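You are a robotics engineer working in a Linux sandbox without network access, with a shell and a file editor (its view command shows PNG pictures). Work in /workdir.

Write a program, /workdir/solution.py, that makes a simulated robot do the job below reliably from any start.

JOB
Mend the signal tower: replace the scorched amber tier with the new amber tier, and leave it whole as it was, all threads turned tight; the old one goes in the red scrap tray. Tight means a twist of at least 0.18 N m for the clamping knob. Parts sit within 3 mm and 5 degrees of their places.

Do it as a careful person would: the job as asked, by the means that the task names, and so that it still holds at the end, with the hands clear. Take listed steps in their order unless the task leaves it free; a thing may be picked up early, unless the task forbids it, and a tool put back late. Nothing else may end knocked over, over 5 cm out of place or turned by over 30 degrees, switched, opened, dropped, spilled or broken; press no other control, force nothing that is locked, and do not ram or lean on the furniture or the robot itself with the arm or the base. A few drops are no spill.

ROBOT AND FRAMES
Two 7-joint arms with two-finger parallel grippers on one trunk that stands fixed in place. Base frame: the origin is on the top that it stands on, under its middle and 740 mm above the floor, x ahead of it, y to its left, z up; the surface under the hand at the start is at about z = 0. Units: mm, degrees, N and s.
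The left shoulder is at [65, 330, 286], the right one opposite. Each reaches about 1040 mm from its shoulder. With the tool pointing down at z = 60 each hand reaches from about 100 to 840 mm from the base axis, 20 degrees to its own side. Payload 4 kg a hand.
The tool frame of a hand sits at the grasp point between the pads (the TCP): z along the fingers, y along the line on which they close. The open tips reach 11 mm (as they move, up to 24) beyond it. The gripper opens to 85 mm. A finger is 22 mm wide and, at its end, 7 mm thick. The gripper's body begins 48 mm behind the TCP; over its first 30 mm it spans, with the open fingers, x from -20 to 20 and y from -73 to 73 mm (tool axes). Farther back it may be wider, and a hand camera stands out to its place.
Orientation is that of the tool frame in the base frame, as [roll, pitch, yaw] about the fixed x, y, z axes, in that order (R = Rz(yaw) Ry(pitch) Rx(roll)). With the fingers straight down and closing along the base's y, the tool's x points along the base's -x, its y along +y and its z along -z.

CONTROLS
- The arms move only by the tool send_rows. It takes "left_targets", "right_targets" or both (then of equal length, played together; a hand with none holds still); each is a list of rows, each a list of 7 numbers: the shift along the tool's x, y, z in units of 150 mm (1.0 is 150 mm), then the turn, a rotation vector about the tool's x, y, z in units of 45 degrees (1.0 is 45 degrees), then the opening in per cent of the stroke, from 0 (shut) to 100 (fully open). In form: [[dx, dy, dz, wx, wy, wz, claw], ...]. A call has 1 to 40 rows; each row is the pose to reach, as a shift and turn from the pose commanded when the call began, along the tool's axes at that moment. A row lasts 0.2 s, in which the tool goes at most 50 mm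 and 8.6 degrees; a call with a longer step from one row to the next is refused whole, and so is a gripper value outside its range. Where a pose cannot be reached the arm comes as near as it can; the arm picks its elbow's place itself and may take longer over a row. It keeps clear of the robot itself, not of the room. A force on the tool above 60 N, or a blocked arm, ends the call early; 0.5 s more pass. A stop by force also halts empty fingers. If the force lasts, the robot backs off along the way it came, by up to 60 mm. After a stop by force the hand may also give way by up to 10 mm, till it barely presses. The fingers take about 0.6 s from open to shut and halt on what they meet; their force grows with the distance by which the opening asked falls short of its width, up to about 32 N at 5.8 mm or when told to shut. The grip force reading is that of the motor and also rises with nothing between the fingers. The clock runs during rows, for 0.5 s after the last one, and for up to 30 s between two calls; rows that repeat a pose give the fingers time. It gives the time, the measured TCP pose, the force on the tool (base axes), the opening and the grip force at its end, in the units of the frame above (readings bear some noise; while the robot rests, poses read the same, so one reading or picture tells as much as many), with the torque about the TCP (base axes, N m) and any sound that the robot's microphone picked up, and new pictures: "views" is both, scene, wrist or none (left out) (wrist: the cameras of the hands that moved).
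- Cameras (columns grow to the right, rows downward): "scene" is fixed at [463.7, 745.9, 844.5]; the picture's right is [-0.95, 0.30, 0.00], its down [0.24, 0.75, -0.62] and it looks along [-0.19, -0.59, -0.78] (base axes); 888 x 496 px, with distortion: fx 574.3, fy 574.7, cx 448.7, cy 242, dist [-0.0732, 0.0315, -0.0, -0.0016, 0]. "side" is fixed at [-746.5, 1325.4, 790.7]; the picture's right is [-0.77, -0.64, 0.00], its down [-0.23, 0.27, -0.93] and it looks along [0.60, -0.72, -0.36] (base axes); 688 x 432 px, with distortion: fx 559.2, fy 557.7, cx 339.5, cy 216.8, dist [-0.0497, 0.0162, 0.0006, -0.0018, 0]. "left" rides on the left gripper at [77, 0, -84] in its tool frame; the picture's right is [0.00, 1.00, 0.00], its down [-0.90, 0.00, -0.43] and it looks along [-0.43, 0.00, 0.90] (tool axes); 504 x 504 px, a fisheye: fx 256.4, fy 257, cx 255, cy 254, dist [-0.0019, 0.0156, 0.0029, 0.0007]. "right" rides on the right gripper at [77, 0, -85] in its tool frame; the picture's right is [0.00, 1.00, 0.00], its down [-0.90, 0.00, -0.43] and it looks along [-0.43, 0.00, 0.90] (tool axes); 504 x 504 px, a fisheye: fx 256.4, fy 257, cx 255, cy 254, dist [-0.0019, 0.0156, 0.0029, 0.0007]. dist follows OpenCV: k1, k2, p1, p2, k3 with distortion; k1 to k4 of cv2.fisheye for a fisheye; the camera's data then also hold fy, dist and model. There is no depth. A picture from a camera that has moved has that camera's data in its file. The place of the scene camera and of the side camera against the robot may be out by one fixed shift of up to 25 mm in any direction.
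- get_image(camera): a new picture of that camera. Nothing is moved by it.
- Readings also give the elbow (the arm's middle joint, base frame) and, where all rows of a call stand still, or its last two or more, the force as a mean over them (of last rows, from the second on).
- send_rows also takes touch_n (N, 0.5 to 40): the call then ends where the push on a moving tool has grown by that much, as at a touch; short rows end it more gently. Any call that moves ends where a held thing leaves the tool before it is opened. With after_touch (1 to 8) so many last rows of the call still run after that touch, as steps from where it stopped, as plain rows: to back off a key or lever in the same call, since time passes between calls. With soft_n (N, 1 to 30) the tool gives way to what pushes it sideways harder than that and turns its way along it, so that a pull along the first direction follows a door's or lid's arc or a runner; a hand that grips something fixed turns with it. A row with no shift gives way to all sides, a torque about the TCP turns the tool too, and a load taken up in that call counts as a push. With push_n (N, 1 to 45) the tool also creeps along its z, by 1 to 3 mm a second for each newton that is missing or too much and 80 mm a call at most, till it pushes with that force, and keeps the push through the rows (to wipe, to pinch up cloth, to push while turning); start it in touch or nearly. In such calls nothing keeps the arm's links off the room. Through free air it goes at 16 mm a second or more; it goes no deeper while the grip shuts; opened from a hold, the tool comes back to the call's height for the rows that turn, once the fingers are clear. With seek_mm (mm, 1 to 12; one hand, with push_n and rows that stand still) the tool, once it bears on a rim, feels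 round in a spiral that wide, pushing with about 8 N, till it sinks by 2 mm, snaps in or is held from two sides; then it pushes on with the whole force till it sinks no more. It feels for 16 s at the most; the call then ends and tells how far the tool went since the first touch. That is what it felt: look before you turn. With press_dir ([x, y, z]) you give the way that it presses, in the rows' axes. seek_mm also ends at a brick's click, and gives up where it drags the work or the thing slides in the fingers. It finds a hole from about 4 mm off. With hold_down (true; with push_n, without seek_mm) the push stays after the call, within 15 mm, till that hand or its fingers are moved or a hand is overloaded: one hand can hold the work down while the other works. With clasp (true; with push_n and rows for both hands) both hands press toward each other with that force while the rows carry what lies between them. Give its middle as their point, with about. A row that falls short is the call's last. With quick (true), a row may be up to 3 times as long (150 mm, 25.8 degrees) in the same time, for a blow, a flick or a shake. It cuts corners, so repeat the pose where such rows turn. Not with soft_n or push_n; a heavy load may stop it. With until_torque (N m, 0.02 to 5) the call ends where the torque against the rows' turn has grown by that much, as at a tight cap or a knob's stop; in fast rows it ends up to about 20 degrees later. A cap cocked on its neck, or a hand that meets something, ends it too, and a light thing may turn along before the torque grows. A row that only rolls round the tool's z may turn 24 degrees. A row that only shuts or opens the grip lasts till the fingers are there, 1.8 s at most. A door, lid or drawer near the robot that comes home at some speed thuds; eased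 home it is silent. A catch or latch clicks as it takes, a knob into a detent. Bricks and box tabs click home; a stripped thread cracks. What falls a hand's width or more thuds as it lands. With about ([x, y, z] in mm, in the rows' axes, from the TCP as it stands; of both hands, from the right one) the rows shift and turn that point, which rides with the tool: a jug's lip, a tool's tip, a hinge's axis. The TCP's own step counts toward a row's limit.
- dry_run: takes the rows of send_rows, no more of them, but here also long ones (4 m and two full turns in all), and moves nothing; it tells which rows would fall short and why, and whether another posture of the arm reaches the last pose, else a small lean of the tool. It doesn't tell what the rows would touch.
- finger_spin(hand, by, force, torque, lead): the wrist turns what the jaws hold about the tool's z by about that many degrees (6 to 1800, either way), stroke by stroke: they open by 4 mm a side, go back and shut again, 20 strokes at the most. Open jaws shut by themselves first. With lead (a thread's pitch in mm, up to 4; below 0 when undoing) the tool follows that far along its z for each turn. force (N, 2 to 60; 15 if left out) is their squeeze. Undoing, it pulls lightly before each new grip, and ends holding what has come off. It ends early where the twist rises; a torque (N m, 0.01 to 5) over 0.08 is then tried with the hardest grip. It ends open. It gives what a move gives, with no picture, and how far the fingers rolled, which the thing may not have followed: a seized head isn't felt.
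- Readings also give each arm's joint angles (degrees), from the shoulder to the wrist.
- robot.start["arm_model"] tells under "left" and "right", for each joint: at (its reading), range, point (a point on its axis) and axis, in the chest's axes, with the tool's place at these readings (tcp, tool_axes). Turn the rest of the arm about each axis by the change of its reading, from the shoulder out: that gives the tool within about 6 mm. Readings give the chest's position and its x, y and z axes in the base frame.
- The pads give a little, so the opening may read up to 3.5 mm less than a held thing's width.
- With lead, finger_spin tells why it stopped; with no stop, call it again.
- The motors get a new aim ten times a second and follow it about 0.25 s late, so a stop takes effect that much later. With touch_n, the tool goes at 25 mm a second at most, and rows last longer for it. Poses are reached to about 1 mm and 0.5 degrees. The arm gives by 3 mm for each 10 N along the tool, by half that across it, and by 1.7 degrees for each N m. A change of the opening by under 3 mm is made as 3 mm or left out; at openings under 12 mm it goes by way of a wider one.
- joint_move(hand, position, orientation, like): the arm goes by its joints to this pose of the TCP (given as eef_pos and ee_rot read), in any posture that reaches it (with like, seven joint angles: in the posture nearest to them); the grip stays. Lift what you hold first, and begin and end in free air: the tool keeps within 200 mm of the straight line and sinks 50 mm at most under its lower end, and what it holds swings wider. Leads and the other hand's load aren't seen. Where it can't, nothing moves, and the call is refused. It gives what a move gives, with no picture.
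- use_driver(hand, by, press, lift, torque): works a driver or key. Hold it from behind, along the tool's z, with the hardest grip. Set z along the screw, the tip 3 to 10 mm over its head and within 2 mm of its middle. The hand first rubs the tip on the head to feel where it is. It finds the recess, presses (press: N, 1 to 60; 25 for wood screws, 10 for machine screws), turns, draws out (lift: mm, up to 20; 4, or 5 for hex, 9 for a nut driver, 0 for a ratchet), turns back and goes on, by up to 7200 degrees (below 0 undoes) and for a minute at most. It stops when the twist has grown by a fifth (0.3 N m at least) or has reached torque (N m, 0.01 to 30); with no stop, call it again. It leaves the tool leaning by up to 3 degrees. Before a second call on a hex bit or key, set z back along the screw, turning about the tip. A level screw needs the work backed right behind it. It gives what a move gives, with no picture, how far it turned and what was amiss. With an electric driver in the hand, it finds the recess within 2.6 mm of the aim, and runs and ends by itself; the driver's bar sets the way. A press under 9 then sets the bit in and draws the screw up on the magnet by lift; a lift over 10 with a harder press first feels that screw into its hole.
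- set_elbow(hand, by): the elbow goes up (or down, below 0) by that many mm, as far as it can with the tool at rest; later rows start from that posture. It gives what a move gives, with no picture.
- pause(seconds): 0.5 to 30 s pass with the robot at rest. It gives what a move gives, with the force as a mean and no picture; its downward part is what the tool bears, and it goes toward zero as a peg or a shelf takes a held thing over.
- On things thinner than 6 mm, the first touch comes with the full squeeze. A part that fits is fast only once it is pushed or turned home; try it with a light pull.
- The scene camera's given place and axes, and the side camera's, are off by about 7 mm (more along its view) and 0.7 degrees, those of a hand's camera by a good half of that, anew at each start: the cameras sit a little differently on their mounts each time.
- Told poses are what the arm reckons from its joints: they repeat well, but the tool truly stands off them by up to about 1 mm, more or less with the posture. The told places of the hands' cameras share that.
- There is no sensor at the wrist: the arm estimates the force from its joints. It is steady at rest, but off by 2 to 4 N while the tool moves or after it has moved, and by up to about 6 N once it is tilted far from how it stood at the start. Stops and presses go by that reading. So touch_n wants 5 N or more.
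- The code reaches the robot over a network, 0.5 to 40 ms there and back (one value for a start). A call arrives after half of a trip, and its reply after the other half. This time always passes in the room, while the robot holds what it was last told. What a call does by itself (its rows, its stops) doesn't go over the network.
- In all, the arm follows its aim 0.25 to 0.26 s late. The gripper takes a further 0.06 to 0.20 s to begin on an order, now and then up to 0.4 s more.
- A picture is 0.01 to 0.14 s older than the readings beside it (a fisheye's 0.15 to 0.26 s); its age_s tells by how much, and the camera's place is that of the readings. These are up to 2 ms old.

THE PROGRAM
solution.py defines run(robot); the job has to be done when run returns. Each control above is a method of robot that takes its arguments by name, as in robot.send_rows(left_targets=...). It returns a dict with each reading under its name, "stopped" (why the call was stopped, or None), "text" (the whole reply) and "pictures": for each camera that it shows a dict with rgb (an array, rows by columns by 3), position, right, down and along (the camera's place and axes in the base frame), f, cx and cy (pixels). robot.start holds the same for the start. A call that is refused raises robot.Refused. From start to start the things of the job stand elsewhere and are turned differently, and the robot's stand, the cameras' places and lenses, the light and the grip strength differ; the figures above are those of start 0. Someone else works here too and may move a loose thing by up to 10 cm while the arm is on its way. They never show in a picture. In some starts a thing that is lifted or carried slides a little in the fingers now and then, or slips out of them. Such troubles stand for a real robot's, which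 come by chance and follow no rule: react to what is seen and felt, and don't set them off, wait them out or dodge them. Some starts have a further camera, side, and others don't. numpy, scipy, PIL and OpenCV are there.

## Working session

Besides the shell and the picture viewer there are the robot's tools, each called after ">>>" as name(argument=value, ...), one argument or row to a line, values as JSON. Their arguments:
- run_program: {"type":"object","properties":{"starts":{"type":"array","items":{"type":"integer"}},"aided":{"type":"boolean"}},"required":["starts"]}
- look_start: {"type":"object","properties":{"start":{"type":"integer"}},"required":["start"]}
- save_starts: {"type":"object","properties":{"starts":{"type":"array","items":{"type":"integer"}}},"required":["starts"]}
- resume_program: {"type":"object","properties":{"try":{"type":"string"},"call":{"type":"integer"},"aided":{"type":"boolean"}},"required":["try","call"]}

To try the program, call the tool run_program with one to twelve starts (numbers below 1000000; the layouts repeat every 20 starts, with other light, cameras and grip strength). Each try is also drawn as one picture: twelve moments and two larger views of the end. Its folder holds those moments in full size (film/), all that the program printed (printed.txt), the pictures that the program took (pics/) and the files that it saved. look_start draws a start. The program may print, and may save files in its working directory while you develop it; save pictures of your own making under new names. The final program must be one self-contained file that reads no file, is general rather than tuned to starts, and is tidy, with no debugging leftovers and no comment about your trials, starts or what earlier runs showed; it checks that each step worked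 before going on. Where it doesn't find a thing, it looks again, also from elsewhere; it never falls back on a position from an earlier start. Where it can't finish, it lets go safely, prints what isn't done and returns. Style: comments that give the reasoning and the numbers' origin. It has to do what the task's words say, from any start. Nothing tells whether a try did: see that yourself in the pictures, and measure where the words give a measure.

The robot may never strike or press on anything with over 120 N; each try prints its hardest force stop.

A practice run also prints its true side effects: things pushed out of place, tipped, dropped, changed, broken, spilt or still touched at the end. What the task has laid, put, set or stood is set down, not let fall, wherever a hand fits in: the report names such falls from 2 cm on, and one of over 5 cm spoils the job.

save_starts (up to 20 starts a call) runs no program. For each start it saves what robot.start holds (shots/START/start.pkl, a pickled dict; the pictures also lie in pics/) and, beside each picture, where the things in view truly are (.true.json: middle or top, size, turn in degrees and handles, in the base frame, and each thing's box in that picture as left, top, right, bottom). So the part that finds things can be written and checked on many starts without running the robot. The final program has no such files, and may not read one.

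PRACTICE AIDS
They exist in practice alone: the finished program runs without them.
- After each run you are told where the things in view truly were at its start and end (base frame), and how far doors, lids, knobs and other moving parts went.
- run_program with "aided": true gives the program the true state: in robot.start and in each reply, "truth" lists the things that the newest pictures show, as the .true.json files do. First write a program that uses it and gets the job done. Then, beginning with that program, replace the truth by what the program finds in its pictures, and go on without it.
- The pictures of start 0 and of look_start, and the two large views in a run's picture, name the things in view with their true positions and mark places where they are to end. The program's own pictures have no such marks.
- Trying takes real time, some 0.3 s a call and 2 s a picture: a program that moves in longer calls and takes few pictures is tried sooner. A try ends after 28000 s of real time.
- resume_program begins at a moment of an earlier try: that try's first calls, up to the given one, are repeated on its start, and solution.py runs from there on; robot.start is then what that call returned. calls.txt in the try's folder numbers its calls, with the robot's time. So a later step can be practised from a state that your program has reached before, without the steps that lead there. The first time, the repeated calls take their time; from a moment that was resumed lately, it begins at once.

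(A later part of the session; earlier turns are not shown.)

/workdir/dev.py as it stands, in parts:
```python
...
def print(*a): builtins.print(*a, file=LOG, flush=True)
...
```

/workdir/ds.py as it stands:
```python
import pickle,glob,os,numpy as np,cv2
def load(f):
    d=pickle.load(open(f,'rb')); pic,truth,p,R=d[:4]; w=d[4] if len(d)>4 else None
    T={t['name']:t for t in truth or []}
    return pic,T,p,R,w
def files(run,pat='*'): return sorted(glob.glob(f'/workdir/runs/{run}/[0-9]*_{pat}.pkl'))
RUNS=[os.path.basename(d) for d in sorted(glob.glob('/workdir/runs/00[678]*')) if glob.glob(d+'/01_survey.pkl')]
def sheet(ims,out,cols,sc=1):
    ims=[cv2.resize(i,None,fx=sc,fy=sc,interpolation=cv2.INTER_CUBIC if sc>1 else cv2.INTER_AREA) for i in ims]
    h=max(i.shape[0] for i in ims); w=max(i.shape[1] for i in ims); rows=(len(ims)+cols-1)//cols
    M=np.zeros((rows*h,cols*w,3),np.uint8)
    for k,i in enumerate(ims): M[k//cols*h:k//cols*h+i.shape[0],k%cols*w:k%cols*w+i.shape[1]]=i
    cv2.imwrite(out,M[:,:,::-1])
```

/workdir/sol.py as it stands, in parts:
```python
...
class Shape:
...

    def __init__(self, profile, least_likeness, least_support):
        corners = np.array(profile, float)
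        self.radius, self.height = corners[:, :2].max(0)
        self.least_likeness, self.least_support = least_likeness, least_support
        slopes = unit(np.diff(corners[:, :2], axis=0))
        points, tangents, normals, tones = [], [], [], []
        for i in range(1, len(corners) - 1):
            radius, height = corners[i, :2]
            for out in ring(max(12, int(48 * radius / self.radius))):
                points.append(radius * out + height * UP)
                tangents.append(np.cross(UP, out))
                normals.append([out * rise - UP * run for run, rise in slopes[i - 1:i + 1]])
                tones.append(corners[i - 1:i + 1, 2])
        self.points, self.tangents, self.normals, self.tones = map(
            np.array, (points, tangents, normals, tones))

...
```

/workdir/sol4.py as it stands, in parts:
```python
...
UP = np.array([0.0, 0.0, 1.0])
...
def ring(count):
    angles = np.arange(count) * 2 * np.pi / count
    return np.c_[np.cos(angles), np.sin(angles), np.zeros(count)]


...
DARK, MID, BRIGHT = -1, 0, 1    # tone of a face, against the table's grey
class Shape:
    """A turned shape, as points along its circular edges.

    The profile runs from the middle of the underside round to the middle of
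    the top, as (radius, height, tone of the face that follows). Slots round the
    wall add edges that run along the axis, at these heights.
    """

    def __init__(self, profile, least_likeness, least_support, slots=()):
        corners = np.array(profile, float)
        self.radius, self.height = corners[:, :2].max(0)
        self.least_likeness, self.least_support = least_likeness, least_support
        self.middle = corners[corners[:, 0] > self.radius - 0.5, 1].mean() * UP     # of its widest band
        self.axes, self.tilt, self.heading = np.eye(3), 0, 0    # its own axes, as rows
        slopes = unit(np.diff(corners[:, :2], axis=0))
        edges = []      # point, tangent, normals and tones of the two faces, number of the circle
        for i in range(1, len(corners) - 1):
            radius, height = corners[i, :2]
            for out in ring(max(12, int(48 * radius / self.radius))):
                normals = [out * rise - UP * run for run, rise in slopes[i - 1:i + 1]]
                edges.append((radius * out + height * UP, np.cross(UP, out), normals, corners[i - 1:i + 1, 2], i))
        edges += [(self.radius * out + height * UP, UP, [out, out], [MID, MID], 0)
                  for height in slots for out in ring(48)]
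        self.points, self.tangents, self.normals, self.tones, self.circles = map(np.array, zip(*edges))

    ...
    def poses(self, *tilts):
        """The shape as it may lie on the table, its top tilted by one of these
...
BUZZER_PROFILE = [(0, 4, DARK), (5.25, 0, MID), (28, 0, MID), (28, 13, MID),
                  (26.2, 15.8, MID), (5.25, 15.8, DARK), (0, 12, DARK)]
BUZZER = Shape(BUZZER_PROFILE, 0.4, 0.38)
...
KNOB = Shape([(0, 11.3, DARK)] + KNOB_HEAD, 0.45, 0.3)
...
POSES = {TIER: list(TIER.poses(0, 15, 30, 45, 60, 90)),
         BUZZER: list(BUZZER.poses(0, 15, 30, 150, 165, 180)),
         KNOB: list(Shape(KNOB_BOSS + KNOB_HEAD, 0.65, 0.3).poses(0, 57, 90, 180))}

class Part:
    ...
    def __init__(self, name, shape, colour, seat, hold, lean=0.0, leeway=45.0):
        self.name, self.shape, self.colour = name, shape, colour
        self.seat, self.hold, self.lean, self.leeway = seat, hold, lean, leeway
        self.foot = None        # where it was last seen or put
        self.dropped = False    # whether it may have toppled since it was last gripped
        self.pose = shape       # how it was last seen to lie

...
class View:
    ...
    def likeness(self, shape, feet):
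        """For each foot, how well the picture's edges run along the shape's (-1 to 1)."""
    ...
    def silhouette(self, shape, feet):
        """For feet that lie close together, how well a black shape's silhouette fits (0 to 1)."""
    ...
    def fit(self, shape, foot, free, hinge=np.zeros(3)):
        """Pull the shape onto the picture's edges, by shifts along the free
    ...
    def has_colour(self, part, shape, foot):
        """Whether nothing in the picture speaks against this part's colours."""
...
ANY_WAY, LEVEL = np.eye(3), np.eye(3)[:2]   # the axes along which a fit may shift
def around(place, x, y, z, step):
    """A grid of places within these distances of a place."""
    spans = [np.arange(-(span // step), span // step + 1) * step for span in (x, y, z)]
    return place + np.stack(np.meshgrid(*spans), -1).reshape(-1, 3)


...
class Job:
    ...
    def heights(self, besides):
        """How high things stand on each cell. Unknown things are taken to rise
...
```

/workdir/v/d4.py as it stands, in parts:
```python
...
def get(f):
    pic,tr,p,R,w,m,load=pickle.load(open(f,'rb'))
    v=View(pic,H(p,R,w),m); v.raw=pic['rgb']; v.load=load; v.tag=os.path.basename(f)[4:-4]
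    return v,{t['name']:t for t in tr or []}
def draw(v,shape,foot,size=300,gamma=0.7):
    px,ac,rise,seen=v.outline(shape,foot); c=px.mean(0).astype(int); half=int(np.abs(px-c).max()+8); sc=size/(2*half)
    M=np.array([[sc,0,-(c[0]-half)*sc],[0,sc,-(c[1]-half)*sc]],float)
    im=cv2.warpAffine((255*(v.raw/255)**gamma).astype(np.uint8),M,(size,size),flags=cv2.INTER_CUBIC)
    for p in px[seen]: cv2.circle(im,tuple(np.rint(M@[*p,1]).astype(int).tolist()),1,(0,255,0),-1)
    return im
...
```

```bash
cd /workdir && sed -n 780,1220p sol4.py
```

```text
            feet[self.tray.outside(feet) < 0, 2] = TRAY_FLOOR
        return view.match_dropped(part, feet) if part.dropped else view.match(part, feet, LEVEL)

    def take_stock(self, view):
        """Follow whatever has been moved; what this view hides is taken to be where it was."""
        self.tray = Tray.seen_in(view) or self.tray
        for part in self.loose():
            if self.in_view(view, part, part.foot):
                foot = self.on_table(view, part, part.foot, 120, depth=10)
                part.foot = part.foot if foot is None else foot

    def find(self, part):
        """See where the part is now: first where it should be, then from elsewhere."""
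        def views():
            if self.is_on_rod(part):
                yield self.look_from(at(self.rod, CARRY), HOME_YAW, part.lean), 450
            else:
                yield self.look_from(at(part.foot, CARRY), *self.plan_grip(part, part.foot)[1:]), 130
            for yaw in (HOME_YAW, HOME_YAW - 150):
                yield self.look_from(at(self.rod, CARRY + 40), yaw), 450
            for view in self.lookouts():
                yield view, 450

        self.hand.rise()
        self.hand.opening = 85
        # The leaflet, with its drawings of the parts, is clutter; so the bare table comes first.
        for depth in (10, 40):
            for view, reach in views():
                self.tray = Tray.seen_in(view) or self.tray
                foot = self.on_rod(view, part) if apart(view.tool, self.rod) < 20 else None
                if foot is None:
                    foot = self.on_table(view, part, part.foot, reach, depth)
                else:
                    part.pose = part.shape
                    if part is not self.knob:
                        self.calibrate(view, part, foot)
                if foot is not None:
                    part.foot = foot
                    return
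        raise Unfinished(f'the {part.name} was not found')

    def in_hand(self, view=None):
        """The held part's foot and its tilt: it can slide between the pads and
        turn about the line on which they close."""
        view, part = view or self.look(), self.hand.load
        hinge = view.tool_axes[:, 1]
        last = view.tool + view.tool_axes @ self.held_at
        feet = last + around(np.zeros(3), 12, 1.5, 18, 1.5) @ [np.cross(hinge, UP), hinge, UP]
        # Shadow and the fingers can leave its range in doubt; then the least slide wins.
        scores = view.likeness(part.shape, feet) - 0.005 * np.linalg.norm(feet - last, axis=1)
        foot, tilt, _ = view.fit(part.shape, feet[scores.argmax()], ANY_WAY, hinge)
        self.held_at = (foot - view.tool) @ view.tool_axes
        return foot, tilt

    # ------------------------------------------------------------ planning

    def heights(self, besides):
        """How high things stand on each cell. Unknown things are taken to rise
        steeply from their edges: the leaflet leans back, and cables are thin."""
        heights = np.minimum(3 * self.clutter(), 300)
        heights[apart(CELLS, self.rod) < PLATE_RADIUS] = 10
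        heights[apart(CELLS, self.rod) < 36] = self.stack_top()
        heights[apart(CELLS, self.rod) < 8] = max(self.stack_top(), ROD_TIP)
        heights[np.abs(self.tray.outside(CELLS) + TRAY_WALL / 2) < TRAY_WALL] = TRAY_RIM
        for part in self.loose(besides):
            heights[apart(CELLS, part.foot) < part.shape.radius + 2] = part.foot[2] + part.pose.points[:, 2].max()
        return heights

    def clearest(self, part, choices):
        """Of these choices (cost, place, yaw, lean), the pose in reach that best
        keeps the hand clear of everything round the part, at little cost."""
        heights = self.heights(part)
        cells, heights = CELLS[heights > 0], heights[heights > 0]
        balls = hand_spheres(2 * part.shape.radius + 20)

        def merit(choice):
            cost, place, *grip = choice
            middles = place + balls[:, :3] @ attitude(*grip).T
            near = apart(cells, middles.mean(0)) < 280
            gaps = np.hypot(apart(middles[:, None], cells[near]), np.maximum(middles[:, 2:] - heights[near], 0))
            clearance = (gaps - balls[:, 3:]).min(initial=20)
            failed = sum(apart(place, other) < 20 and np.abs(np.subtract(grip, pose)).max() < 25
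                         for other, pose in self.blocked)
            return clearance + 3 * min(clearance, 0) - 50 * failed - cost - abs(grip[0] - HOME_YAW) / 30

        # The last joint's range allows most of one turn, counted from the arm's bearing.
        choices = [choice for choice in choices if -345 < choice[2] - bearing(choice[1]) < -5]
        for _, *pose in sorted(choices, key=merit, reverse=True):
            if self.hand.reaches(*pose):
                return pose
        raise OutOfReach('no grip is in reach')

    def plan_grip(self, part, foot, leans=None):
        """Place, yaw and lean for a grip on a part at this foot. A lean that does not suit the
        tower costs a second grip, so it is used only where the proper one is hemmed in or out of reach."""
        if part.pose.tilt:
            return self.plan_swing(part)
        leans = leans or (part.lean, 0.0 if part.lean else 30.0)
        # A leaning fingertip dips lower.
        return self.clearest(part, [(25 * (lean != leans[0]), foot + max(part.hold, 25 * (lean != 0)) * UP, yaw, lean)
                                    for yaw in YAWS for lean in leans])

    def plan_swing(self, part):
        """A grip on a toppled part, at best one from which a swing stands it
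        up. Any other at least gets it into the open."""
        pose = part.pose
        # Its middle goes 10 mm beyond the TCP, so that the fingertips stay off the table in the end too.
        place = part.foot + max(part.hold + 3, pose.middle[2] + 9) * UP
        yaws = YAWS if pose.tilt == 180 else pose.heading + np.arange(-900, 90, 90)
        return self.clearest(part, [(0.4 * part.best_swing(attitude(yaw, lean))[1],
                                     at(place - 10 * attitude(yaw, lean)[:, 2], place[2]), yaw, lean)
                                    for yaw in yaws for lean in (BACK_LEAN, 0.0, FORWARD_LEAN)])

    def room(self, besides):
        """For each cell, the distance to the nearest thing on the table."""
        free = (self.heights(besides) == 0) & (self.tray.outside(CELLS) > 0)
        return CELL * cv2.distanceTransform(free.astype(np.uint8), cv2.DIST_L2, 3)

    def free_spot(self, part):
        """A spot near the tower with room for the open hand (75 mm to each side)."""
        room, span = self.room(part), apart(CELLS, SHOULDER)
        merit = np.minimum(room, 75) - 0.15 * apart(CELLS, self.rod) + 0.1 * np.minimum(span, 350)
        # An upright hand gets down to the table only from 290 mm off the shoulder.
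        merit[(room < 40) | (span < 300) | (span > 600)] = -np.inf
        if merit.max() == -np.inf:
            raise Unfinished('there is no room to put the parts down')
        return CELLS.reshape(-1, 3)[merit.argmax()].copy()

    # ------------------------------------------------------------ handling

    def take(self, part):
        """Grip the part where it was found and lift it to carrying height."""
        self.hand.opening = 2 * part.shape.radius + 20
        if self.is_on_rod(part):
            self.reach_tower(part)
        else:
            self.reach_table(part)
        threaded = part is self.knob and self.is_on_rod(part)
        # A knob that stands high may only be resting on the rod's tip.
        free = (not threaded or part.foot[2] > part.seat + 4) and self.lift(part)
        if threaded and not free:
            self.unscrew()
            free = self.lift(part)
        if not free:
            raise Trouble('it does not come away')
        self.hand.rise()

    def lift(self, part):
        """Grip the part, and tell whether it comes away."""
        hand = self.hand
        hand.load, part.dropped = part, part.pose.tilt > 0
        self.held_at = -part.hold * UP @ hand.axes
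        self.held_lean = part.best_swing(hand.axes)[0] if part.pose.tilt else hand.lean
        hand.grip(0)
        if hand.width > 2 * part.shape.radius + 3:
            hand.release()
            raise Trouble('the fingers met something else')
        if hand.is_held_fast():
            hand.release()
        return hand.load is part

    def reach_tower(self, part):
        hand = self.hand
        height = part.seat + part.hold
        hand.travel(at(self.rod, CARRY), HOME_YAW - 110 * (part is self.knob), part.lean)
        hand.go(at(self.rod, min(height + 40, CARRY)), step=25)
        if hand.go(at(self.rod, height), step=5, touch_n=10):
            raise Trouble('the fingers met something on the way down')
        view = self.look()
        foot = self.on_rod(view, part)
        if foot is not None and (part is not self.knob or foot[2] < part.seat + 3):
            self.calibrate(view, part, foot)
        hand.go(at(self.rod, height))

    def reach_table(self, part):
        """Close in on a loose part, looking at each stage whether it is still there."""
        hand, pose = self.hand, part.pose
        place, yaw, lean = self.plan_grip(part, part.foot)
        hold = place - part.foot
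        hand.travel(at(place, CARRY), yaw, lean)
        for above, slack in ((60, 10), (0, 4)):
            for _ in range(4):
                options = dict(step=25) if above else dict(step=5, touch_n=10)
                if hand.go(part.foot + hold + above * UP, **options):
                    self.blocked.append((part.foot, (yaw, lean)))
                    raise Trouble('the fingers met something on the way down')
                if part.dropped and not above:      # the fingers now hide too much to tell how it lies
                    return
                foot = self.on_table(self.look(), part, part.foot, 18)
                if foot is None:
                    raise Trouble('it is no longer where it was')
                moved, part.foot = apart(foot, part.foot), foot
                alike = bool(part.pose.tilt) == bool(pose.tilt) and abs(part.pose.axes[2] @ pose.axes[2]) > 0.8
                if moved > slack or not alike:
                    raise Trouble('it has moved')
                if moved < 1.5:
                    break

    def unscrew(self):
        # The thread has a 1 mm pitch and about six turns; one call makes two.
        self.tight = False
        for _ in range(8):
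            stopped = self.hand.spin(by=-1800, force=25, torque=0.6, lead=-1)
            # It ends shut only on what has come off; after any other stop, a pull will tell.
            if stopped or self.hand.width < 2 * KNOB.radius + 4:
                return
        raise Unfinished('the knob does not come off its thread')

    def bring(self, aim, within, view=None):
        """Bring the held part's foot that near to a place in free air, and lean
        the hand against any tilt beyond the few degrees that right themselves."""
        hand = self.hand
        for _ in range(4):
            foot, tilt = self.in_hand(view)
            lean = self.held_lean = hand.lean - tilt * (abs(tilt) > 3.5)
            if apart(foot, aim) < within and abs(foot[2] - aim[2]) < 3 and lean == hand.lean:
                return
            hand.go(aim - attitude(hand.yaw, lean) @ self.held_at, lean=lean, step=25)
            view = None

    def lower(self, level):
        """Lower the held part until it bears on something, and give its foot then."""
        hand = self.hand
        foot = hand.place + hand.axes @ self.held_at
        # 10 mm too far, as the arm gives before the push is felt.
        if not hand.go(hand.place + (level - 10 - foot[2]) * UP, step=5, touch_n=8):
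            raise Trouble('it did not come to bear on anything')
        foot = hand.place + hand.axes @ self.held_at
        # Stopped early, it has either met something or slid down in the fingers.
        return foot if foot[2] < level + 3 else self.in_hand()[0]

    def set_down(self, spot):
        """Stand the held part on a spot, letting go only once it bears on the surface."""
        hand, part = self.hand, self.hand.load
        part.foot = spot
        hand.travel(at(spot, CARRY), *self.plan_grip(part, spot, [self.held_lean])[1:])
        view = self.look()
        self.take_stock(view)
        if any(apart(other.foot, spot) < other.shape.radius + 45 for other in self.loose()):
            raise Trouble('something has been put on its spot')
        # Go fast only to a height that clears any part, and the tray's rim.
        self.bring(at(spot, 55), 5, view)
        foot = self.lower(spot[2])
        if foot[2] > spot[2] + 5:
            raise Trouble('something is under it')
        part.foot = at(foot, spot[2])
        hand.release()

    def swing(self, part):
        """Set a toppled part down with the hand swung over. That takes it from its head to its
        side, or from there so near to upright that it settles on its foot. The wrist comes low,
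        so the spot is chosen together with the yaw."""
        hand, room = self.hand, self.room(part)[::6, ::6]
        # Another swing may follow, which wants room all round and 390 mm from the shoulder.
        fit = (room > 50) & (np.abs(apart(CELLS[::6, ::6], SHOULDER) - 460) < 70)
        place, yaw, lean = self.clearest(part, [
            (0.02 * apart(spot, self.rod) - 0.15 * min(free, 130), at(spot, 22), yaw, self.held_lean)
            for spot, free in zip(CELLS[::6, ::6][fit], room[fit]) for yaw in YAWS[::2]])
        part.foot = at(place, 0)
        hand.travel(at(place, CARRY), yaw, lean)
        hand.go(at(place, 100), step=25)
        if not hand.go(at(place, 5), step=5, touch_n=8):
            raise Trouble('it did not come to bear on anything')
        if hand.place[2] > 55:      # the largest part on its rim leaves the TCP at 42
            self.blocked.append((place, (yaw, lean)))
            raise Trouble('the hand met something on the way down')
        part.pose = part.shape
        hand.release()
        hand.rise()
        hand.straighten(place)      # a swing can leave the wrist turned inside out

    def park(self, part):
        if part.pose.tilt:
            self.swing(part)
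        else:
            self.set_down(self.free_spot(part))

    def scrap(self, part):
        self.take_stock(self.look_from(at(self.rod, CARRY), HOME_YAW, self.held_lean))
        self.set_down(at(self.tray.middle, TRAY_FLOOR))

    def aims(self):
        """Bring the held part's bore 10 mm over the rod's tip, again and again. A
        bore finds the rod from 2 mm off, so further tries feel round it by that much."""
        hand, part = self.hand, self.hand.load
        part.foot = at(self.rod, part.seat)
        hand.travel(at(self.rod, CARRY), HOME_YAW, self.held_lean)
        for offset in [np.zeros(3)] * 2 + list(2 * ring(5)):
            self.bring(at(self.rod + offset, ROD_TIP + 10), 0.6)
            if abs(hand.lean - part.lean) > part.leeway:
                return
            height = hand.place[2]
            yield
            hand.go(at(hand.place, height), step=10)

    def stack(self, part):
        for _ in self.aims():
            foot = self.lower(part.seat)
            if part.seat + 3 < foot[2] < ROD_TIP - 3:   # on the rod, so it only stuck on the way
                foot = self.lower(part.seat)
            if foot[2] < part.seat + 3:
                return self.hand.release()
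        self.park(part)     # for a fresh grip

    def start_thread(self, knob):
        """Before the jaws open for a stroke, the thread has to hold the knob:
        turn it in under a light push, and try it with a pull."""
        hand = self.hand
        for _ in self.aims():
            self.lower(ROD_TIP - 1)
            hand.go(hand.place, HOME_YAW - 220, push_n=5)
            if hand.is_held_fast():
                return True
            hand.go(hand.place, HOME_YAW)
        return False

    def snug(self):
        """Turn the knob on a little with the hardest grip, and tell whether it
        resists as a tight one does. Its twist grows by 0.1 N m in 7 degrees,
        and the pads slip near 0.6 N m, which spares the thread."""
        hand = self.hand
        hand.go(hand.place, HOME_YAW - 110)
        idle = hand.twist
        hand.grip(0)
        for _ in range(3):
            hand.go(hand.place, hand.yaw - 10)
            # Read at once: the pads relax within a second.
            if hand.twist - idle > TIGHT + TWIST_NOISE:
                print(f'The knob resists with {hand.twist - idle:.2f} N m.')
                return True
        return False

    def screw_on(self, knob):
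        hand = self.hand
        if not self.start_thread(knob):
            return self.park(knob)      # for a fresh grip
        hand.go(hand.place - 1 * UP)
        hand.load = None
        turned = 0
        for _ in range(6):
            stopped = hand.spin(by=1800, force=20, torque=TIGHT + 2 * TWIST_NOISE, lead=1)
            turned += hand.reply['fingers rolled']
            if stopped and self.snug():
                # Over five turns are left; a twist that comes much sooner is a crossed thread.
                self.tight = turned > 4 * 360
                break
        hand.release()

    # ------------------------------------------------------------ the steps

    def is_parked(self, part):
        return not self.is_on_rod(part) and self.tray.outside(part.foot) > 0

    def is_scrapped(self, part):
        return self.tray.outside(part.foot) < -part.shape.radius

    def is_seated(self, part):
        return self.is_on_rod(part) and part.foot[2] < part.seat + 5

    def is_tight(self, knob):
        return self.tight and self.is_seated(knob)

    def move(self, part, put, arrived):
        """Take the part and put it, until it is seen to have arrived."""
        for attempt in range(TRIES + 1):
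            try:
                if not self.hand.load:
                    self.find(part)
                    # What has only fallen into place is set down properly, unless it eludes the fingers there.
                    if arrived(part) and (not part.dropped or attempt > TRIES - 4):
                        return
                if attempt < TRIES:
                    if not self.hand.load:
                        self.take(part)
                    (self.park if part.pose.tilt else put)(part)
            except (Trouble, self.robot.Refused) as trouble:
                print(f'{part.name}: {trouble}')
                self.recover(isinstance(trouble, (OutOfReach, self.robot.Refused)))
        raise Unfinished(f'the {part.name} did not get to its place')

    def recover(self, straighten):
        hand = self.hand
        try:
            # Shut fingers may be on the rod, or on a part that is caught on it.
            if hand.opening == 0 and (not hand.load or hand.is_held_fast()):
                hand.release()
            with contextlib.suppress(OutOfReach):
                hand.rise()
            if straighten:
                hand.straighten(self.rod)
        except (Trouble, self.robot.Refused) as trouble:
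            print(f'on the way up: {trouble}')

    def prepare(self):
        """Take the right hand out of the left one's way, and go to look."""
        right = Hand(self.robot, 'right')
        right.go((420, -200, 460), -30)
        right.go((330, -520, 450), -70)
        self.hand.note(right.reply)
        self.hand.straighten(LOOKOUTS[0])
        self.survey()

    def let_down(self, part):
        """Lower the held part onto whatever is under it, so that it does not fall."""
        part.foot = self.lower(0)
        self.hand.release()

    def withdraw(self):
        """Set down what is still held, and take the hand up and clear."""
        for put in (self.park, self.park, self.let_down):
            try:
                if self.hand.load:
                    put(self.hand.load)
                return self.hand.rise(HIGH - 50)
            except (Trouble, Unfinished, self.robot.Refused) as trouble:
                print(f'while withdrawing: {trouble}')
                self.recover(True)


def run(robot):
    job = Job(robot)
    steps = [('take the knob off', job.knob, job.park, job.is_parked),
             ('take the buzzer off', job.buzzer, job.park, job.is_parked),
             ('take the red tier off', job.red, job.park, job.is_parked),
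             ('put the scorched tier into the tray', job.old, job.scrap, job.is_scrapped),
             ('put the new amber tier on', job.new, job.stack, job.is_seated),
             ('put the red tier back', job.red, job.stack, job.is_seated),
             ('put the buzzer back', job.buzzer, job.stack, job.is_seated),
             ('screw the knob tight', job.knob, job.screw_on, job.is_tight)]
    try:
        job.prepare()
        while steps:
            job.move(*steps[0][1:])
            steps.pop(0)
        print('The tower is mended, and the scorched tier is in the tray.')
    except (Unfinished, Trouble, robot.Refused) as reason:
        print(f'Stopped: {reason}. Not done: ' + '; '.join(step[0] for step in steps) + '.')
    job.withdraw()
```

```bash
cd /workdir && cat dev.py inj.py; cat v/g13.py; cat v/d4.py
```

```text
# ======================= dev hooks =======================
import pickle, builtins, time, traceback
LOG = open('log.txt', 'w')
def print(*a): builtins.print(*a, file=LOG, flush=True)
np.set_printoptions(precision=1, suppress=True, linewidth=200)
TR = {}; ST = dict(n=0, job=None)
TN = {'new amber tier': 'amber tier'}
def tf(part):
    t = TR.get(TN.get(part.name, part.name))
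    if not t: return None, None
    return np.array([*t['centre'][:2], t['centre'][2] - t['size'][2] / 2]), t['tilt']
def cmp(part, foot):
    f, tilt = tf(part)
    if f is None: return f'{foot}'
    return f'{foot} err {None if foot is None else foot - f}' + (f' TILT {tilt}' if tilt > 1 else '') + (f' true {f}' if foot is None else '')
def wrap(cls, name, after=None, before=None):
    old = getattr(cls, name)
    def new(self, *a, **k):
        if before: before(self, *a, **k)
        r = old(self, *a, **k)
        if after: after(self, r, *a, **k)
        return r
    setattr(cls, name, new)
def now(j): return f"[{j.hand.reply['time']:.0f}s #{ST['n']}]"
def _look(j, v):
    ST['n'] += 1; r = ST['img']
    for t in r.get('truth') or []: TR[t['name']] = t
    import inspect
    tag = [f.function for f in inspect.stack()[2:8] if f.function not in ('look_from', 'in_hand', 'new', 'bring')][0]
    pickle.dump((r['pictures']['left'], r.get('truth'), j.hand.place, j.hand.axes, j.hand.width, j.mount, j.hand.load and j.hand.load.name), open(f"{ST['n']:03d}_{tag}.pkl", 'wb'))
wrap(Job, 'look', _look)
wrap(Job, 'find_tower', lambda j, r: print(now(j), 'tower', j.rod, len(r)))
wrap(Job, 'calibrate', lambda j, r, v, p, f: print('   cal', p.name[:6], cmp(p, f), 'mount', np.round(j.mount, 2).tolist(), 'rod', j.rod[:2]))
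def _survey(j, r):
    print(now(j), 'survey tray', j.tray.middle, j.tray.angle, 'new', cmp(j.new, j.new.foot))
    cv2.imwrite('map.png', cv2.resize(np.clip(255 - 3 * j.heights(None) - 40 * (j.heights(None) > 0), 0, 255).astype(np.uint8)[::-1, ::-1], None, fx=2, fy=2, interpolation=0))
wrap(Job, 'survey', _survey)
wrap(Job, 'find', lambda j, r, p: print(now(j), 'found', p.name, cmp(p, p.foot), p.dropped and (p.pose.tilt, round(p.pose.heading))))
wrap(Job, 'plan_grip', lambda j, r, p, f, *a: print('   plan', p.name[:6], f, r))
wrap(Job, 'in_hand', lambda j, r, *a: print('   hand', now(j), cmp(j.hand.load, r[0]), 'rel', r[0] - j.hand.place, f'tilt {r[1]:.1f} lean {j.hand.lean:.0f}', 'w', j.hand.width))
wrap(Job, 'take', lambda j, r, p: print(now(j), 'took', p.name, j.hand.width, j.hand.reply['left_joint angles']))
wrap(Job, 'take_stock', lambda j, r, v: print('   stock', j.tray.middle[:2], [(p.name[:6], cmp(p, p.foot)) for p in j.loose() if tf(p)[0] is not None and apart(tf(p)[0], p.foot) > 3]))
wrap(Hand, 'spin', lambda h, r, **k: print('   spin', h.reply['time'], h.place, h.width, h.reply.get('fingers rolled'), r, h.yaw))
def _go(h, r, place, *a, **k):
    if r or 'push_n' in k: print('   go', k, 'to', place, 'at', h.place, 'F', h.reply['left_contact_force'], 'T', h.reply['left_torque'], (h.reply['stopped'] or '')[:50])
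wrap(Hand, 'go', _go)
def _note(h, reply):
    if h.load and reply[h.side + '_gripper_width'] < 10: print('   LOST', h.load.name, 'from', h.place, 'at', reply['left_eef_pos'], reply['left_gripper_width'], reply['left_contact_force'], reply['text'][-300:].replace('\n', ' '))
wrap(Hand, 'note', before=_note)
wrap(Job, 'swing', lambda j, r, p: print(now(j), 'swung', p.name, j.hand.pose()))
def _ot(j, r, v, p, m, reach, depth=40):
    if p.dropped: print('   dropped?', now(j), p.name[:6], reach, cmp(p, r), p.pose.tilt, round(p.pose.heading), TR.get(TN.get(p.name, p.name), {}).get('yaw', -90) + 90)
wrap(Job, 'on_table', _ot)
class Proxy:
    def __init__(s, robot): s._r = robot
    def __getattr__(s, k): return getattr(s._r, k)
    def get_image(s, **k):
        ST['img'] = s._r.get_image(**k); return ST['img']
_run = run
def run(robot):
    for t in robot.start.get('truth') or []: TR[t['name']] = t
    t0 = time.process_time()
    try: _run(Proxy(robot))
    except Exception: print(traceback.format_exc()); builtins.print('CRASH')
    print('cpu', time.process_time() - t0)
    L = open('log.txt').read().split('\n')
    builtins.print('\n'.join(l[:150] for l in L if l and not l.startswith((' ', '[', 'cpu')))[-600:])

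# ======================= fault injection (dev only) =======================
import os, re
def drop(j):
    print('INJECT drop', j.hand.load.name, j.hand.place)
    j.robot.send_rows(left_targets=[[0] * 6 + [min(100, 100 * (j.hand.width + 8) / 85)]] * 4)
    j.hand.opening = min(85, j.hand.width + 8); j.hand.go(j.hand.place + 60 * UP); j.hand.grip(0)
# topple: (offset from the rod or None for a free spot, yaw, lean, z)
PLANS = {
 60300: {('topple', 'new', 0): ((0, -260), -90, -35, 45)},
 60301: {('drop', 'red', 0): (0, -70, 50), ('drop', 'buzzer', 0): (-68, 0, 45)},
 60302: {('drop', 'old', 0): (0, 118, 65), ('drop', 'knob', 1): (0, -52, 55)},
 60303: {('drop', 'red', 0): (-78, 190, 65), ('drop', 'buzzer', 1): (-5, -66, 45)},
 60304: {('drop', 'old', 0): (-70, 180, 65), ('drop', 'new', 0): (-66, -10, 50)},
 60305: {('drop', 'buzzer', 0): (-80, 185, 60), ('drop', 'knob', 0): (-52, 5, 55)},
 60306: {('drop', 'red', 0): ('buzzer', 25, 50)},
 60307: {('drop', 'old', 0): ('red', 36, 70)},
 60308: {('drop', 'buzzer', 0): ('new', 34, 66)},
 60309: {('drop', 'red', 0): ('knob', 22, 60)},
 60310: {('drop', 'knob', 0): (0, 190, 90)},
 60311: {('drop', 'old', 0): (-35, 225, 40), ('drop', 'new', 0): (10, 190, 120)},
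}
PLAN = {}
CNT = {}
def key(j, p): return [k for k in ('knob', 'buzzer', 'red', 'old', 'new') if getattr(j, k) is p][0]
_take = Job.take
def take(j, p):
    k = key(j, p); n = CNT[k] = CNT.get(k, -1) + 1
    t = PLAN.get(('tilt', k, n), 0); ST['drop'] = PLAN.get(('drop', k, n)); ST['job'] = j
    ST['aim'] = PLAN.get(('aim', k, 0), 0)
    p.lean += t
    try: _take(j, p)
    finally: p.lean -= t
    if t: print('INJECT tilt', k, t); j.hand.go(j.hand.place, lean=p.lean)
    if ('spot', k, n) in PLAN:
        print('INJECT spot'); j.set_down(j.rod + [*PLAN['spot', k, n], 0]); raise Trouble('injected')
    if ('topple', k, n) in PLAN:
        off, yaw, lean, z = PLAN['topple', k, n]
        spot = j.free_spot(p) if off is None else j.rod + [*off, 0]
        if z < 100:
            RM = j.room(p)
            spot, yaw, lean = j.clearest(p, [(abs(y - yaw) / 10 + np.linalg.norm(d) / 5, at(spot + d, z), y, lean) for y in YAWS for d in around(np.zeros(3), 60, 60, 0, 30) if RM[tuple(np.rint((spot + d - CELLS[0, 0])[:2] / CELL).astype(int))] > 36])
            print('INJECT at', spot, yaw, lean)
        j.hand.travel(at(spot, CARRY), yaw, lean); j.hand.go(at(spot, z), step=25); p.foot = at(spot, 0) if apart(spot, j.rod) > 60 else p.foot; drop(j)
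    if isinstance(ST['drop'], tuple):
        x, y, z = ST['drop']; ST['drop'] = None
        spot = getattr(j, x).foot + [y * 0.7, -y * 0.7, 0] if isinstance(x, str) else j.rod + [x, y, 0]
        spot, yaw, lean = j.clearest(p, [(0, at(spot, z), yy, j.held_lean) for yy in YAWS])
        j.hand.travel(at(spot, CARRY), yaw, lean); j.hand.go(at(spot, z), step=5, touch_n=8); p.foot = at(spot, 0); drop(j)
Job.take = take
_rise = Hand.rise
def rise(h, z=CARRY):
    if h.load and ST.get('drop') == 'lift':
        ST['drop'] = None; h.go(h.place + 18 * UP); drop(ST['job'])
    _rise(h, z)
Hand.rise = rise
_travel = Hand.travel
def travel(h, place, yaw, lean):
    if h.load and ST.get('drop') == 'mid':
        ST['drop'] = None; h.go((h.place + place) / 2); drop(ST['job'])
    _travel(h, place, yaw, lean)
    if h.load and ST.get('drop') == 'end':
        ST['drop'] = None; drop(ST['job'])
Hand.travel = travel
_bring = Job.bring
def bring(j, aim, within, view=None):
    if within < 1 and ST.get('aim'):
        print('INJECT aim', ST['aim']); aim = aim + [ST['aim'], 0, 0]; ST['aim'] = 0; PLAN.pop(('aim', key(j, j.hand.load), 0))
    _bring(j, aim, within, view)
Job.bring = bring
_run2 = run
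def run(robot):
    PLAN.update(PLANS.get(int(re.findall(r'start(\d+)', os.getcwd())[0]), {}))
    _run2(robot)
from d4 import *
import time,random,collections
from multiprocessing import Pool
cv2.setNumThreads(1)
J=Job(Rb); P={p.name:p for p in J.parts}
def cases(pat,n0):
    random.seed(1); C=[]
    for f in sorted(sum([glob.glob(p) for p in pat],[])):
        if not ('views' in f or 'reach_table' in f): continue
        d=pickle.load(open(f,'rb'))
        for t in d[1] or []:
            name={'amber tier':'new amber tier'}.get(t['name'],t['name'])
            if name in P and name!=d[6] and t['centre'][2]<45 and apart(d[2],t['centre'])<60: C.append((f,name,t['tilt'],t['centre'],d[2][2]))
    G=collections.defaultdict(list)
    for c in C: G[P[c[1]].colour if 'tier' not in c[1] else 'tier', 0 if c[2]<2 else 180 if c[2]>178 else 90 if abs(c[2]-90)<3 else 45].append(c)
    out=[]
    for k,v in G.items(): random.shuffle(v); out+=v[:n0]
    return out
def one(c):
    f,name,tilt,cen,z=c; v,tr=get(f); p=P[name]; p.pose=p.shape
    t0=time.process_time()
    z0=4 if (cen[2]-(18 if 'tier' in name else 0) in (4,14) and cen[1]>330) else 0
    foot=v.match_dropped(p,around(at(cen,z0)+[3,-4,0],18,18,0,1.5))
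    return name[:6],tilt,round(z),None if foot is None else (p.pose.tilt,round(float(apart(foot,cen)),1)),round(time.process_time()-t0,1),f[14:]
if __name__=='__main__':
    C=cases(sys.argv[2:] or ['/workdir/runs/03[789]*/*.pkl'],int(sys.argv[1]))
    with Pool(2) as Q: R=Q.map(one,C,1)
    ok=collections.Counter(); n=collections.Counter()
    for r in R:
        t=r[1]; k=(r[0] if r[0] in('buzzer','clampi') else 'tier',t)
        if k[0]=='tier': t=min(t,180-t)
        good=r[3] is not None and abs(r[3][0]-t)<10 and r[3][1]<7
        n[k]+=1; ok[k]+=good
        if not good or t%90>2: print(r)
    print({k:(ok[k],n[k]) for k in n}, 'cpu',np.mean([r[4] for r in R]))
import sys; sys.path.insert(0,'/workdir')
from sol4 import *
from ds import sheet
import pickle,glob,os
np.set_printoptions(precision=2,suppress=True,linewidth=170)
class H:
    def __init__(s,p,R,w): s.place,s.axes,s.width=p,R,w; s.load=None
class Rb: start={}
def get(f):
    pic,tr,p,R,w,m,load=pickle.load(open(f,'rb'))
    v=View(pic,H(p,R,w),m); v.raw=pic['rgb']; v.load=load; v.tag=os.path.basename(f)[4:-4]
    return v,{t['name']:t for t in tr or []}
def draw(v,shape,foot,size=300,gamma=0.7):
    px,ac,rise,seen=v.outline(shape,foot); c=px.mean(0).astype(int); half=int(np.abs(px-c).max()+8); sc=size/(2*half)
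    M=np.array([[sc,0,-(c[0]-half)*sc],[0,sc,-(c[1]-half)*sc]],float)
    im=cv2.warpAffine((255*(v.raw/255)**gamma).astype(np.uint8),M,(size,size),flags=cv2.INTER_CUBIC)
    for p in px[seen]: cv2.circle(im,tuple(np.rint(M@[*p,1]).astype(int).tolist()),1,(0,255,0),-1)
    return im
TN={'new amber tier':'amber tier'}
```

```bash
cd /workdir && cp sol4.py v/sol4_041pre.py && python3 - <<'E'
s=open('sol4.py').read()
def rep(a,b):
    global s
    assert s.count(a)==1,(s.count(a),a)
    s=s.replace(a,b)
# remove slots
rep("""    the top, as (radius, height, tone of the face that follows). Slots round the
    wall add edges that run along the axis, at these heights.
""","""    the top, as (radius, height, tone of the face that follows).
""")
rep("def __init__(self, profile, least_likeness, least_support, slots=()):","def __init__(self, profile, least_likeness, least_support):")
rep("""        edges += [(self.radius * out + height * UP, UP, [out, out], [MID, MID], 0)
                  for height in slots for out in ring(48)]
""","")
rep("""         BUZZER: list(BUZZER.poses(0, 15, 30, 150, 165, 180)),
""","""         BUZZER: [*BUZZER.poses(0, 180), *Shape(BUZZER_PROFILE, 0.7, 0.38).poses(15, 30, 150, 165)],
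""")
open('sol4.py','w').write(s)
E
ls runs/040_start60310 | head -50; grep -v "^   \(cal\|plan\|hand\|spin\|go\)" runs/040_start60310/log.txt | head -40
```

```text
001_lookouts.pkl
002_lookouts.pkl
003_survey.pkl
004_survey.pkl
005_survey.pkl
006_survey.pkl
007_survey.pkl
008_views.pkl
009_reach_tower.pkl
010_views.pkl
011_views.pkl
012_views.pkl
013_reach_table.pkl
014_views.pkl
015_views.pkl
016_views.pkl
017_reach_table.pkl
018_views.pkl
019_views.pkl
020_views.pkl
021_reach_table.pkl
022_views.pkl
023_views.pkl
024_views.pkl
025_reach_table.pkl
026_views.pkl
027_views.pkl
028_views.pkl
029_reach_table.pkl
030_views.pkl
031_views.pkl
032_views.pkl
033_reach_table.pkl
034_views.pkl
035_views.pkl
036_views.pkl
037_reach_table.pkl
038_views.pkl
039_views.pkl
040_views.pkl
041_reach_table.pkl
042_views.pkl
043_views.pkl
044_views.pkl
045_reach_table.pkl
046_views.pkl
047_views.pkl
048_views.pkl
calls.txt
film
[15s #2] tower [365.  182.5   0. ] 2
[37s #7] survey tray [370. 370.   0.] 0 new [212.9  37.    0. ] err [2.9 3.  0. ]
[44s #8] found clamping knob [364.9 180.2 160.7] err [-0.1  0.2  1.2] False
[273s #9] took clamping knob 31.6 [38.9, 9.7, 15.0, 112.5, -3.0, 58.1, -162.5]
INJECT drop clamping knob [364.9 369.2  90.8]
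   LOST clamping knob from [365.7 369.9 151.5] at [364.9, 369.6, 150.2] 0.0 [0.9, -0.5, -0.7] ipper_width: 85.2 right_grip_force: 0.1 right_joint angles: [-4.5, 1.9, 32.8, 78.7, -1.0, 99.5, 147.2] right_elbow: [77.1, -337.8, 706.0] left joints allow a turn about the tool's z of: [340.0, -100.0] chest position: [-0.0, 0.0, 285.7] chest axes: [[1.0, 0.0, 0.0], [0.0, 1.0, 0.0], [0.0, 0.0, 1.0]]
clamping knob: it is not between the fingers
   dropped? [291s #10] clampi 130 None err None true [365.  369.    4.5] 0 0 122.0
   dropped? [302s #11] clampi 450 None err None true [365.  369.    4.5] 0 0 122.0
   dropped? [328s #12] clampi 450 [367.8 367.8   4. ] err [ 2.8 -1.2 -0.5] 0 0 122.0
[328s #12] found clamping knob [367.8 367.8   4. ] err [ 2.8 -1.2 -0.5] (0, 0)
   dropped? [363s #13] clampi 18 None err None true [365.  369.    4.5] 0 0 122.0
clamping knob: it is no longer where it was
   dropped? [369s #14] clampi 130 None err None true [365.  369.    4.5] 0 0 122.0
   dropped? [380s #15] clampi 450 None err None true [365.  369.    4.5] 0 0 122.0
   dropped? [408s #16] clampi 450 [367.6 368.2   4. ] err [ 2.6 -0.8 -0.5] 0 0 122.0
[408s #16] found clamping knob [367.6 368.2   4. ] err [ 2.6 -0.8 -0.5] (0, 0)
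   dropped? [440s #17] clampi 18 None err None true [365.  369.    4.5] 0 0 122.0
clamping knob: it is no longer where it was
   dropped? [446s #18] clampi 130 None err None true [365.  369.    4.5] 0 0 122.0
   dropped? [457s #19] clampi 450 None err None true [365.  369.    4.5] 0 0 122.0
   dropped? [480s #20] clampi 450 [366.8 374.7   4. ] err [ 1.8  5.7 -0.5] 180 0 122.0
[480s #20] found clamping knob [366.8 374.7   4. ] err [ 1.8  5.7 -0.5] (180, 0)
   dropped? [511s #21] clampi 18 [365.3 368.3   4. ] err [ 0.3 -0.7 -0.5] 0 0 122.0
clamping knob: it has moved
   dropped? [518s #22] clampi 130 None err None true [365.  369.    4.5] 0 0 122.0
   dropped? [528s #23] clampi 450 None err None true [365.  369.    4.5] 0 0 122.0
   dropped? [552s #24] clampi 450 [367.5 368.    4. ] err [ 2.5 -1.  -0.5] 0 0 122.0
[552s #24] found clamping knob [367.5 368.    4. ] err [ 2.5 -1.  -0.5] (0, 0)
   dropped? [583s #25] clampi 18 None err None true [365.  369.    4.5] 0 0 122.0
clamping knob: it is no longer where it was
   dropped? [588s #26] clampi 130 None err None true [365.  369.    4.5] 0 0 122.0
   dropped? [596s #27] clampi 450 None err None true [365.  369.    4.5] 0 0 122.0
   dropped? [620s #28] clampi 450 [367.6 367.9   4. ] err [ 2.6 -1.1 -0.5] 0 0 122.0
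[620s #28] found clamping knob [367.6 367.9   4. ] err [ 2.6 -1.1 -0.5] (0, 0)
   dropped? [648s #29] clampi 18 None err None true [365.  369.    4.5] 0 0 122.0
clamping knob: it is no longer where it was
   dropped? [654s #30] clampi 130 None err None true [365.  369.    4.5] 0 0 122.0
   dropped? [662s #31] clampi 450 None err None true [365.  369.    4.5] 0 0 122.0
   dropped? [685s #32] clampi 450 [367.7 368.2   4. ] err [ 2.7 -0.8 -0.5] 0 0 122.0
```

```bash
cd /workdir && for d in runs/040_*; do echo == $d; grep -v "^ \|^\[" $d/log.txt | head -14 | cut -c1-170; done
```

```text
== runs/040_start60300
INJECT at [364.6 -59.3  45. ] -90 -35
INJECT drop new amber tier [364.2 -59.2  45. ]
new amber tier: it is not between the fingers
The knob resists with 0.44 N m.
The tower is mended, and the scorched tier is in the tray.
cpu 75.671165676
== runs/040_start60301
INJECT drop buzzer [296.4 230.7  45.5]
buzzer: it is not between the fingers
buzzer: the arm fell short
INJECT drop red tier [364.9 160.   50. ]
red tier: it is not between the fingers
clamping knob: it is no longer where it was
The knob resists with 0.53 N m.
The tower is mended, and the scorched tier is in the tray.
cpu 85.03678026
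== runs/040_start60302
INJECT drop scorched amber tier [364.6 298.1  64.8]
scorched amber tier: it is not between the fingers
scorched amber tier: it is not between the fingers
INJECT drop clamping knob [363.7 128.   73.3]
clamping knob: it is not between the fingers
The knob resists with 0.50 N m.
The tower is mended, and the scorched tier is in the tray.
cpu 103.151970844
== runs/040_start60303
INJECT drop red tier [287.6 470.7  64.7]
red tier: it is not between the fingers
INJECT drop buzzer [359.7 215.   45. ]
buzzer: it is not between the fingers
buzzer: the arm fell short
The knob resists with 0.41 N m.
The tower is mended, and the scorched tier is in the tray.
cpu 83.232489101
== runs/040_start60304
INJECT drop scorched amber tier [294.8 360.6  64.6]
scorched amber tier: it is not between the fingers
scorched amber tier: the arm fell short
INJECT drop new amber tier [299.4 169.9  50.5]
new amber tier: it is not between the fingers
new amber tier: it has moved
new amber tier: it has moved
new amber tier: it has moved
new amber tier: it has moved
new amber tier: it has moved
new amber tier: it has moved
new amber tier: it has moved
new amber tier: it has moved
new amber tier: it has moved
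== runs/040_start60305
INJECT drop clamping knob [313.8 184.  177.8]
clamping knob: it is not between the fingers
INJECT drop buzzer [285.2 364.6  60. ]
buzzer: it is not between the fingers
buzzer: it is no longer where it was
buzzer: it is no longer where it was
buzzer: no grip is in reach
buzzer: no grip is in reach
buzzer: no grip is in reach
buzzer: no grip is in reach
buzzer: no grip is in reach
buzzer: no grip is in reach
buzzer: no grip is in reach
buzzer: no grip is in reach
== runs/040_start60306
INJECT drop red tier [330.   27.9  49.4]
red tier: it is not between the fingers
red tier: it is no longer where it was
red tier: it is no longer where it was
The knob resists with 0.57 N m.
The tower is mended, and the scorched tier is in the tray.
cpu 112.302031876
== runs/040_start60307
INJECT drop scorched amber tier [505.  225.2  70. ]
scorched amber tier: it is not between the fingers
The knob resists with 0.52 N m.
The tower is mended, and the scorched tier is in the tray.
cpu 71.607510105
== runs/040_start60308
INJECT drop buzzer [409.8  99.7  66.3]
buzzer: it is not between the fingers
buzzer: it is no longer where it was
buzzer: no grip is in reach
buzzer: no grip is in reach
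buzzer: no grip is in reach
buzzer: no grip is in reach
buzzer: no grip is in reach
buzzer: no grip is in reach
buzzer: no grip is in reach
buzzer: no grip is in reach
buzzer: no grip is in reach
Stopped: the buzzer did not get to its place. Not done: take the buzzer off; take the red tier off; put the scorched tier into the tray; put the new amber tier on; put th
cpu 31.541708189
== runs/040_start60309
INJECT drop red tier [301.   42.7  59.7]
red tier: it is not between the fingers
red tier: it is no longer where it was
The knob resists with 0.56 N m.
The tower is mended, and the scorched tier is in the tray.
cpu 93.896129665
== runs/040_start60310
INJECT drop clamping knob [364.9 369.2  90.8]
clamping knob: it is not between the fingers
clamping knob: it is no longer where it was
clamping knob: it is no longer where it was
clamping knob: it has moved
clamping knob: it is no longer where it was
clamping knob: it is no longer where it was
clamping knob: it is no longer where it was
clamping knob: it is no longer where it was
clamping knob: it is no longer where it was
clamping knob: it is no longer where it was
Stopped: the clamping knob did not get to its place. Not done: take the knob off; take the buzzer off; take the red tier off; put the scorched tier into the tray; put the
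cpu 508.19375621100005
== runs/040_start60311
INJECT drop scorched amber tier [329.9 403.8  52.1]
scorched amber tier: it is not between the fingers
INJECT drop new amber tier [374.7 369.2 119.5]
new amber tier: it is not between the fingers
new amber tier: it is no longer where it was
new amber tier: it is no longer where it was
new amber tier: it is no longer where it was
new amber tier: it is no longer where it was
new amber tier: it is no longer where it was
new amber tier: it is no longer where it was
new amber tier: it is no longer where it was
new amber tier: it is no longer where it was
new amber tier: it is no longer where it was
Stopped: the new amber tier did not get to its place. Not done: put the new amber tier on; put the red tier back; put the buzzer back; screw the knob tight.
```

```bash
cd /workdir/v && cat > g15.py <<'E'
from d4 import *
J=Job(Rb); P={p.name:p for p in J.parts}
ims=[]
for f in ['010_views','011_views','012_views','013_reach_table']:
    v,tr=get('/workdir/runs/040_start60310/'+f+'.pkl')
    t=tr['clamping knob']; foot=np.array([*t['centre'][:2],4.0])
    pose=POSES[KNOB][0]
    near=around(foot,6,6,0,1.5)
    s=v.silhouette(pose,near); ft=near[s.argmax()]
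    ft2,_,sup=v.fit(pose,ft,LEVEL,UP)
    rgb=v.raw.astype(np.float32)
    soft = cv2.GaussianBlur(np.log(rgb + 20), (0, 0), 1.0)
    gx, gy = (cv2.Sobel(soft, -1, dx, 1 - dx, scale=1 / 8) for dx in (1, 0))
    v.brighter=np.dstack([gx[...,0],gy[...,0]])/np.sqrt(cv2.GaussianBlur(gx[...,0]**2+gy[...,0]**2,(0,0),0.8)+0.12**2)[...,None]
    print(f,s.max(),sup,v.has_colour(J.knob,pose,ft2),'red',v.silhouette(pose,near).max(), 'lik', v.likeness(pose,near).max())
    ims.append(draw(v,pose,ft2))
cv2.imwrite('/workdir/v/o.png',np.hstack(ims)[...,::-1])
E
python3 g15.py
```

```text
010_views 0.5644035371235628 0.5831605491638183 True red 0.8501061380543032 lik 0.8477829983706373
011_views 0.4979988581840326 0.5787628434598446 True red 0.8021712046770221 lik 0.8337189874882323
012_views 0.6602794288023202 0.711864406779661 True red 0.8690467863606061 lik 0.7779015539425184
013_reach_table 0.5468480711536668 0.5868550633772825 True red 0.7717881718402988 lik 0.7433449427384572
```

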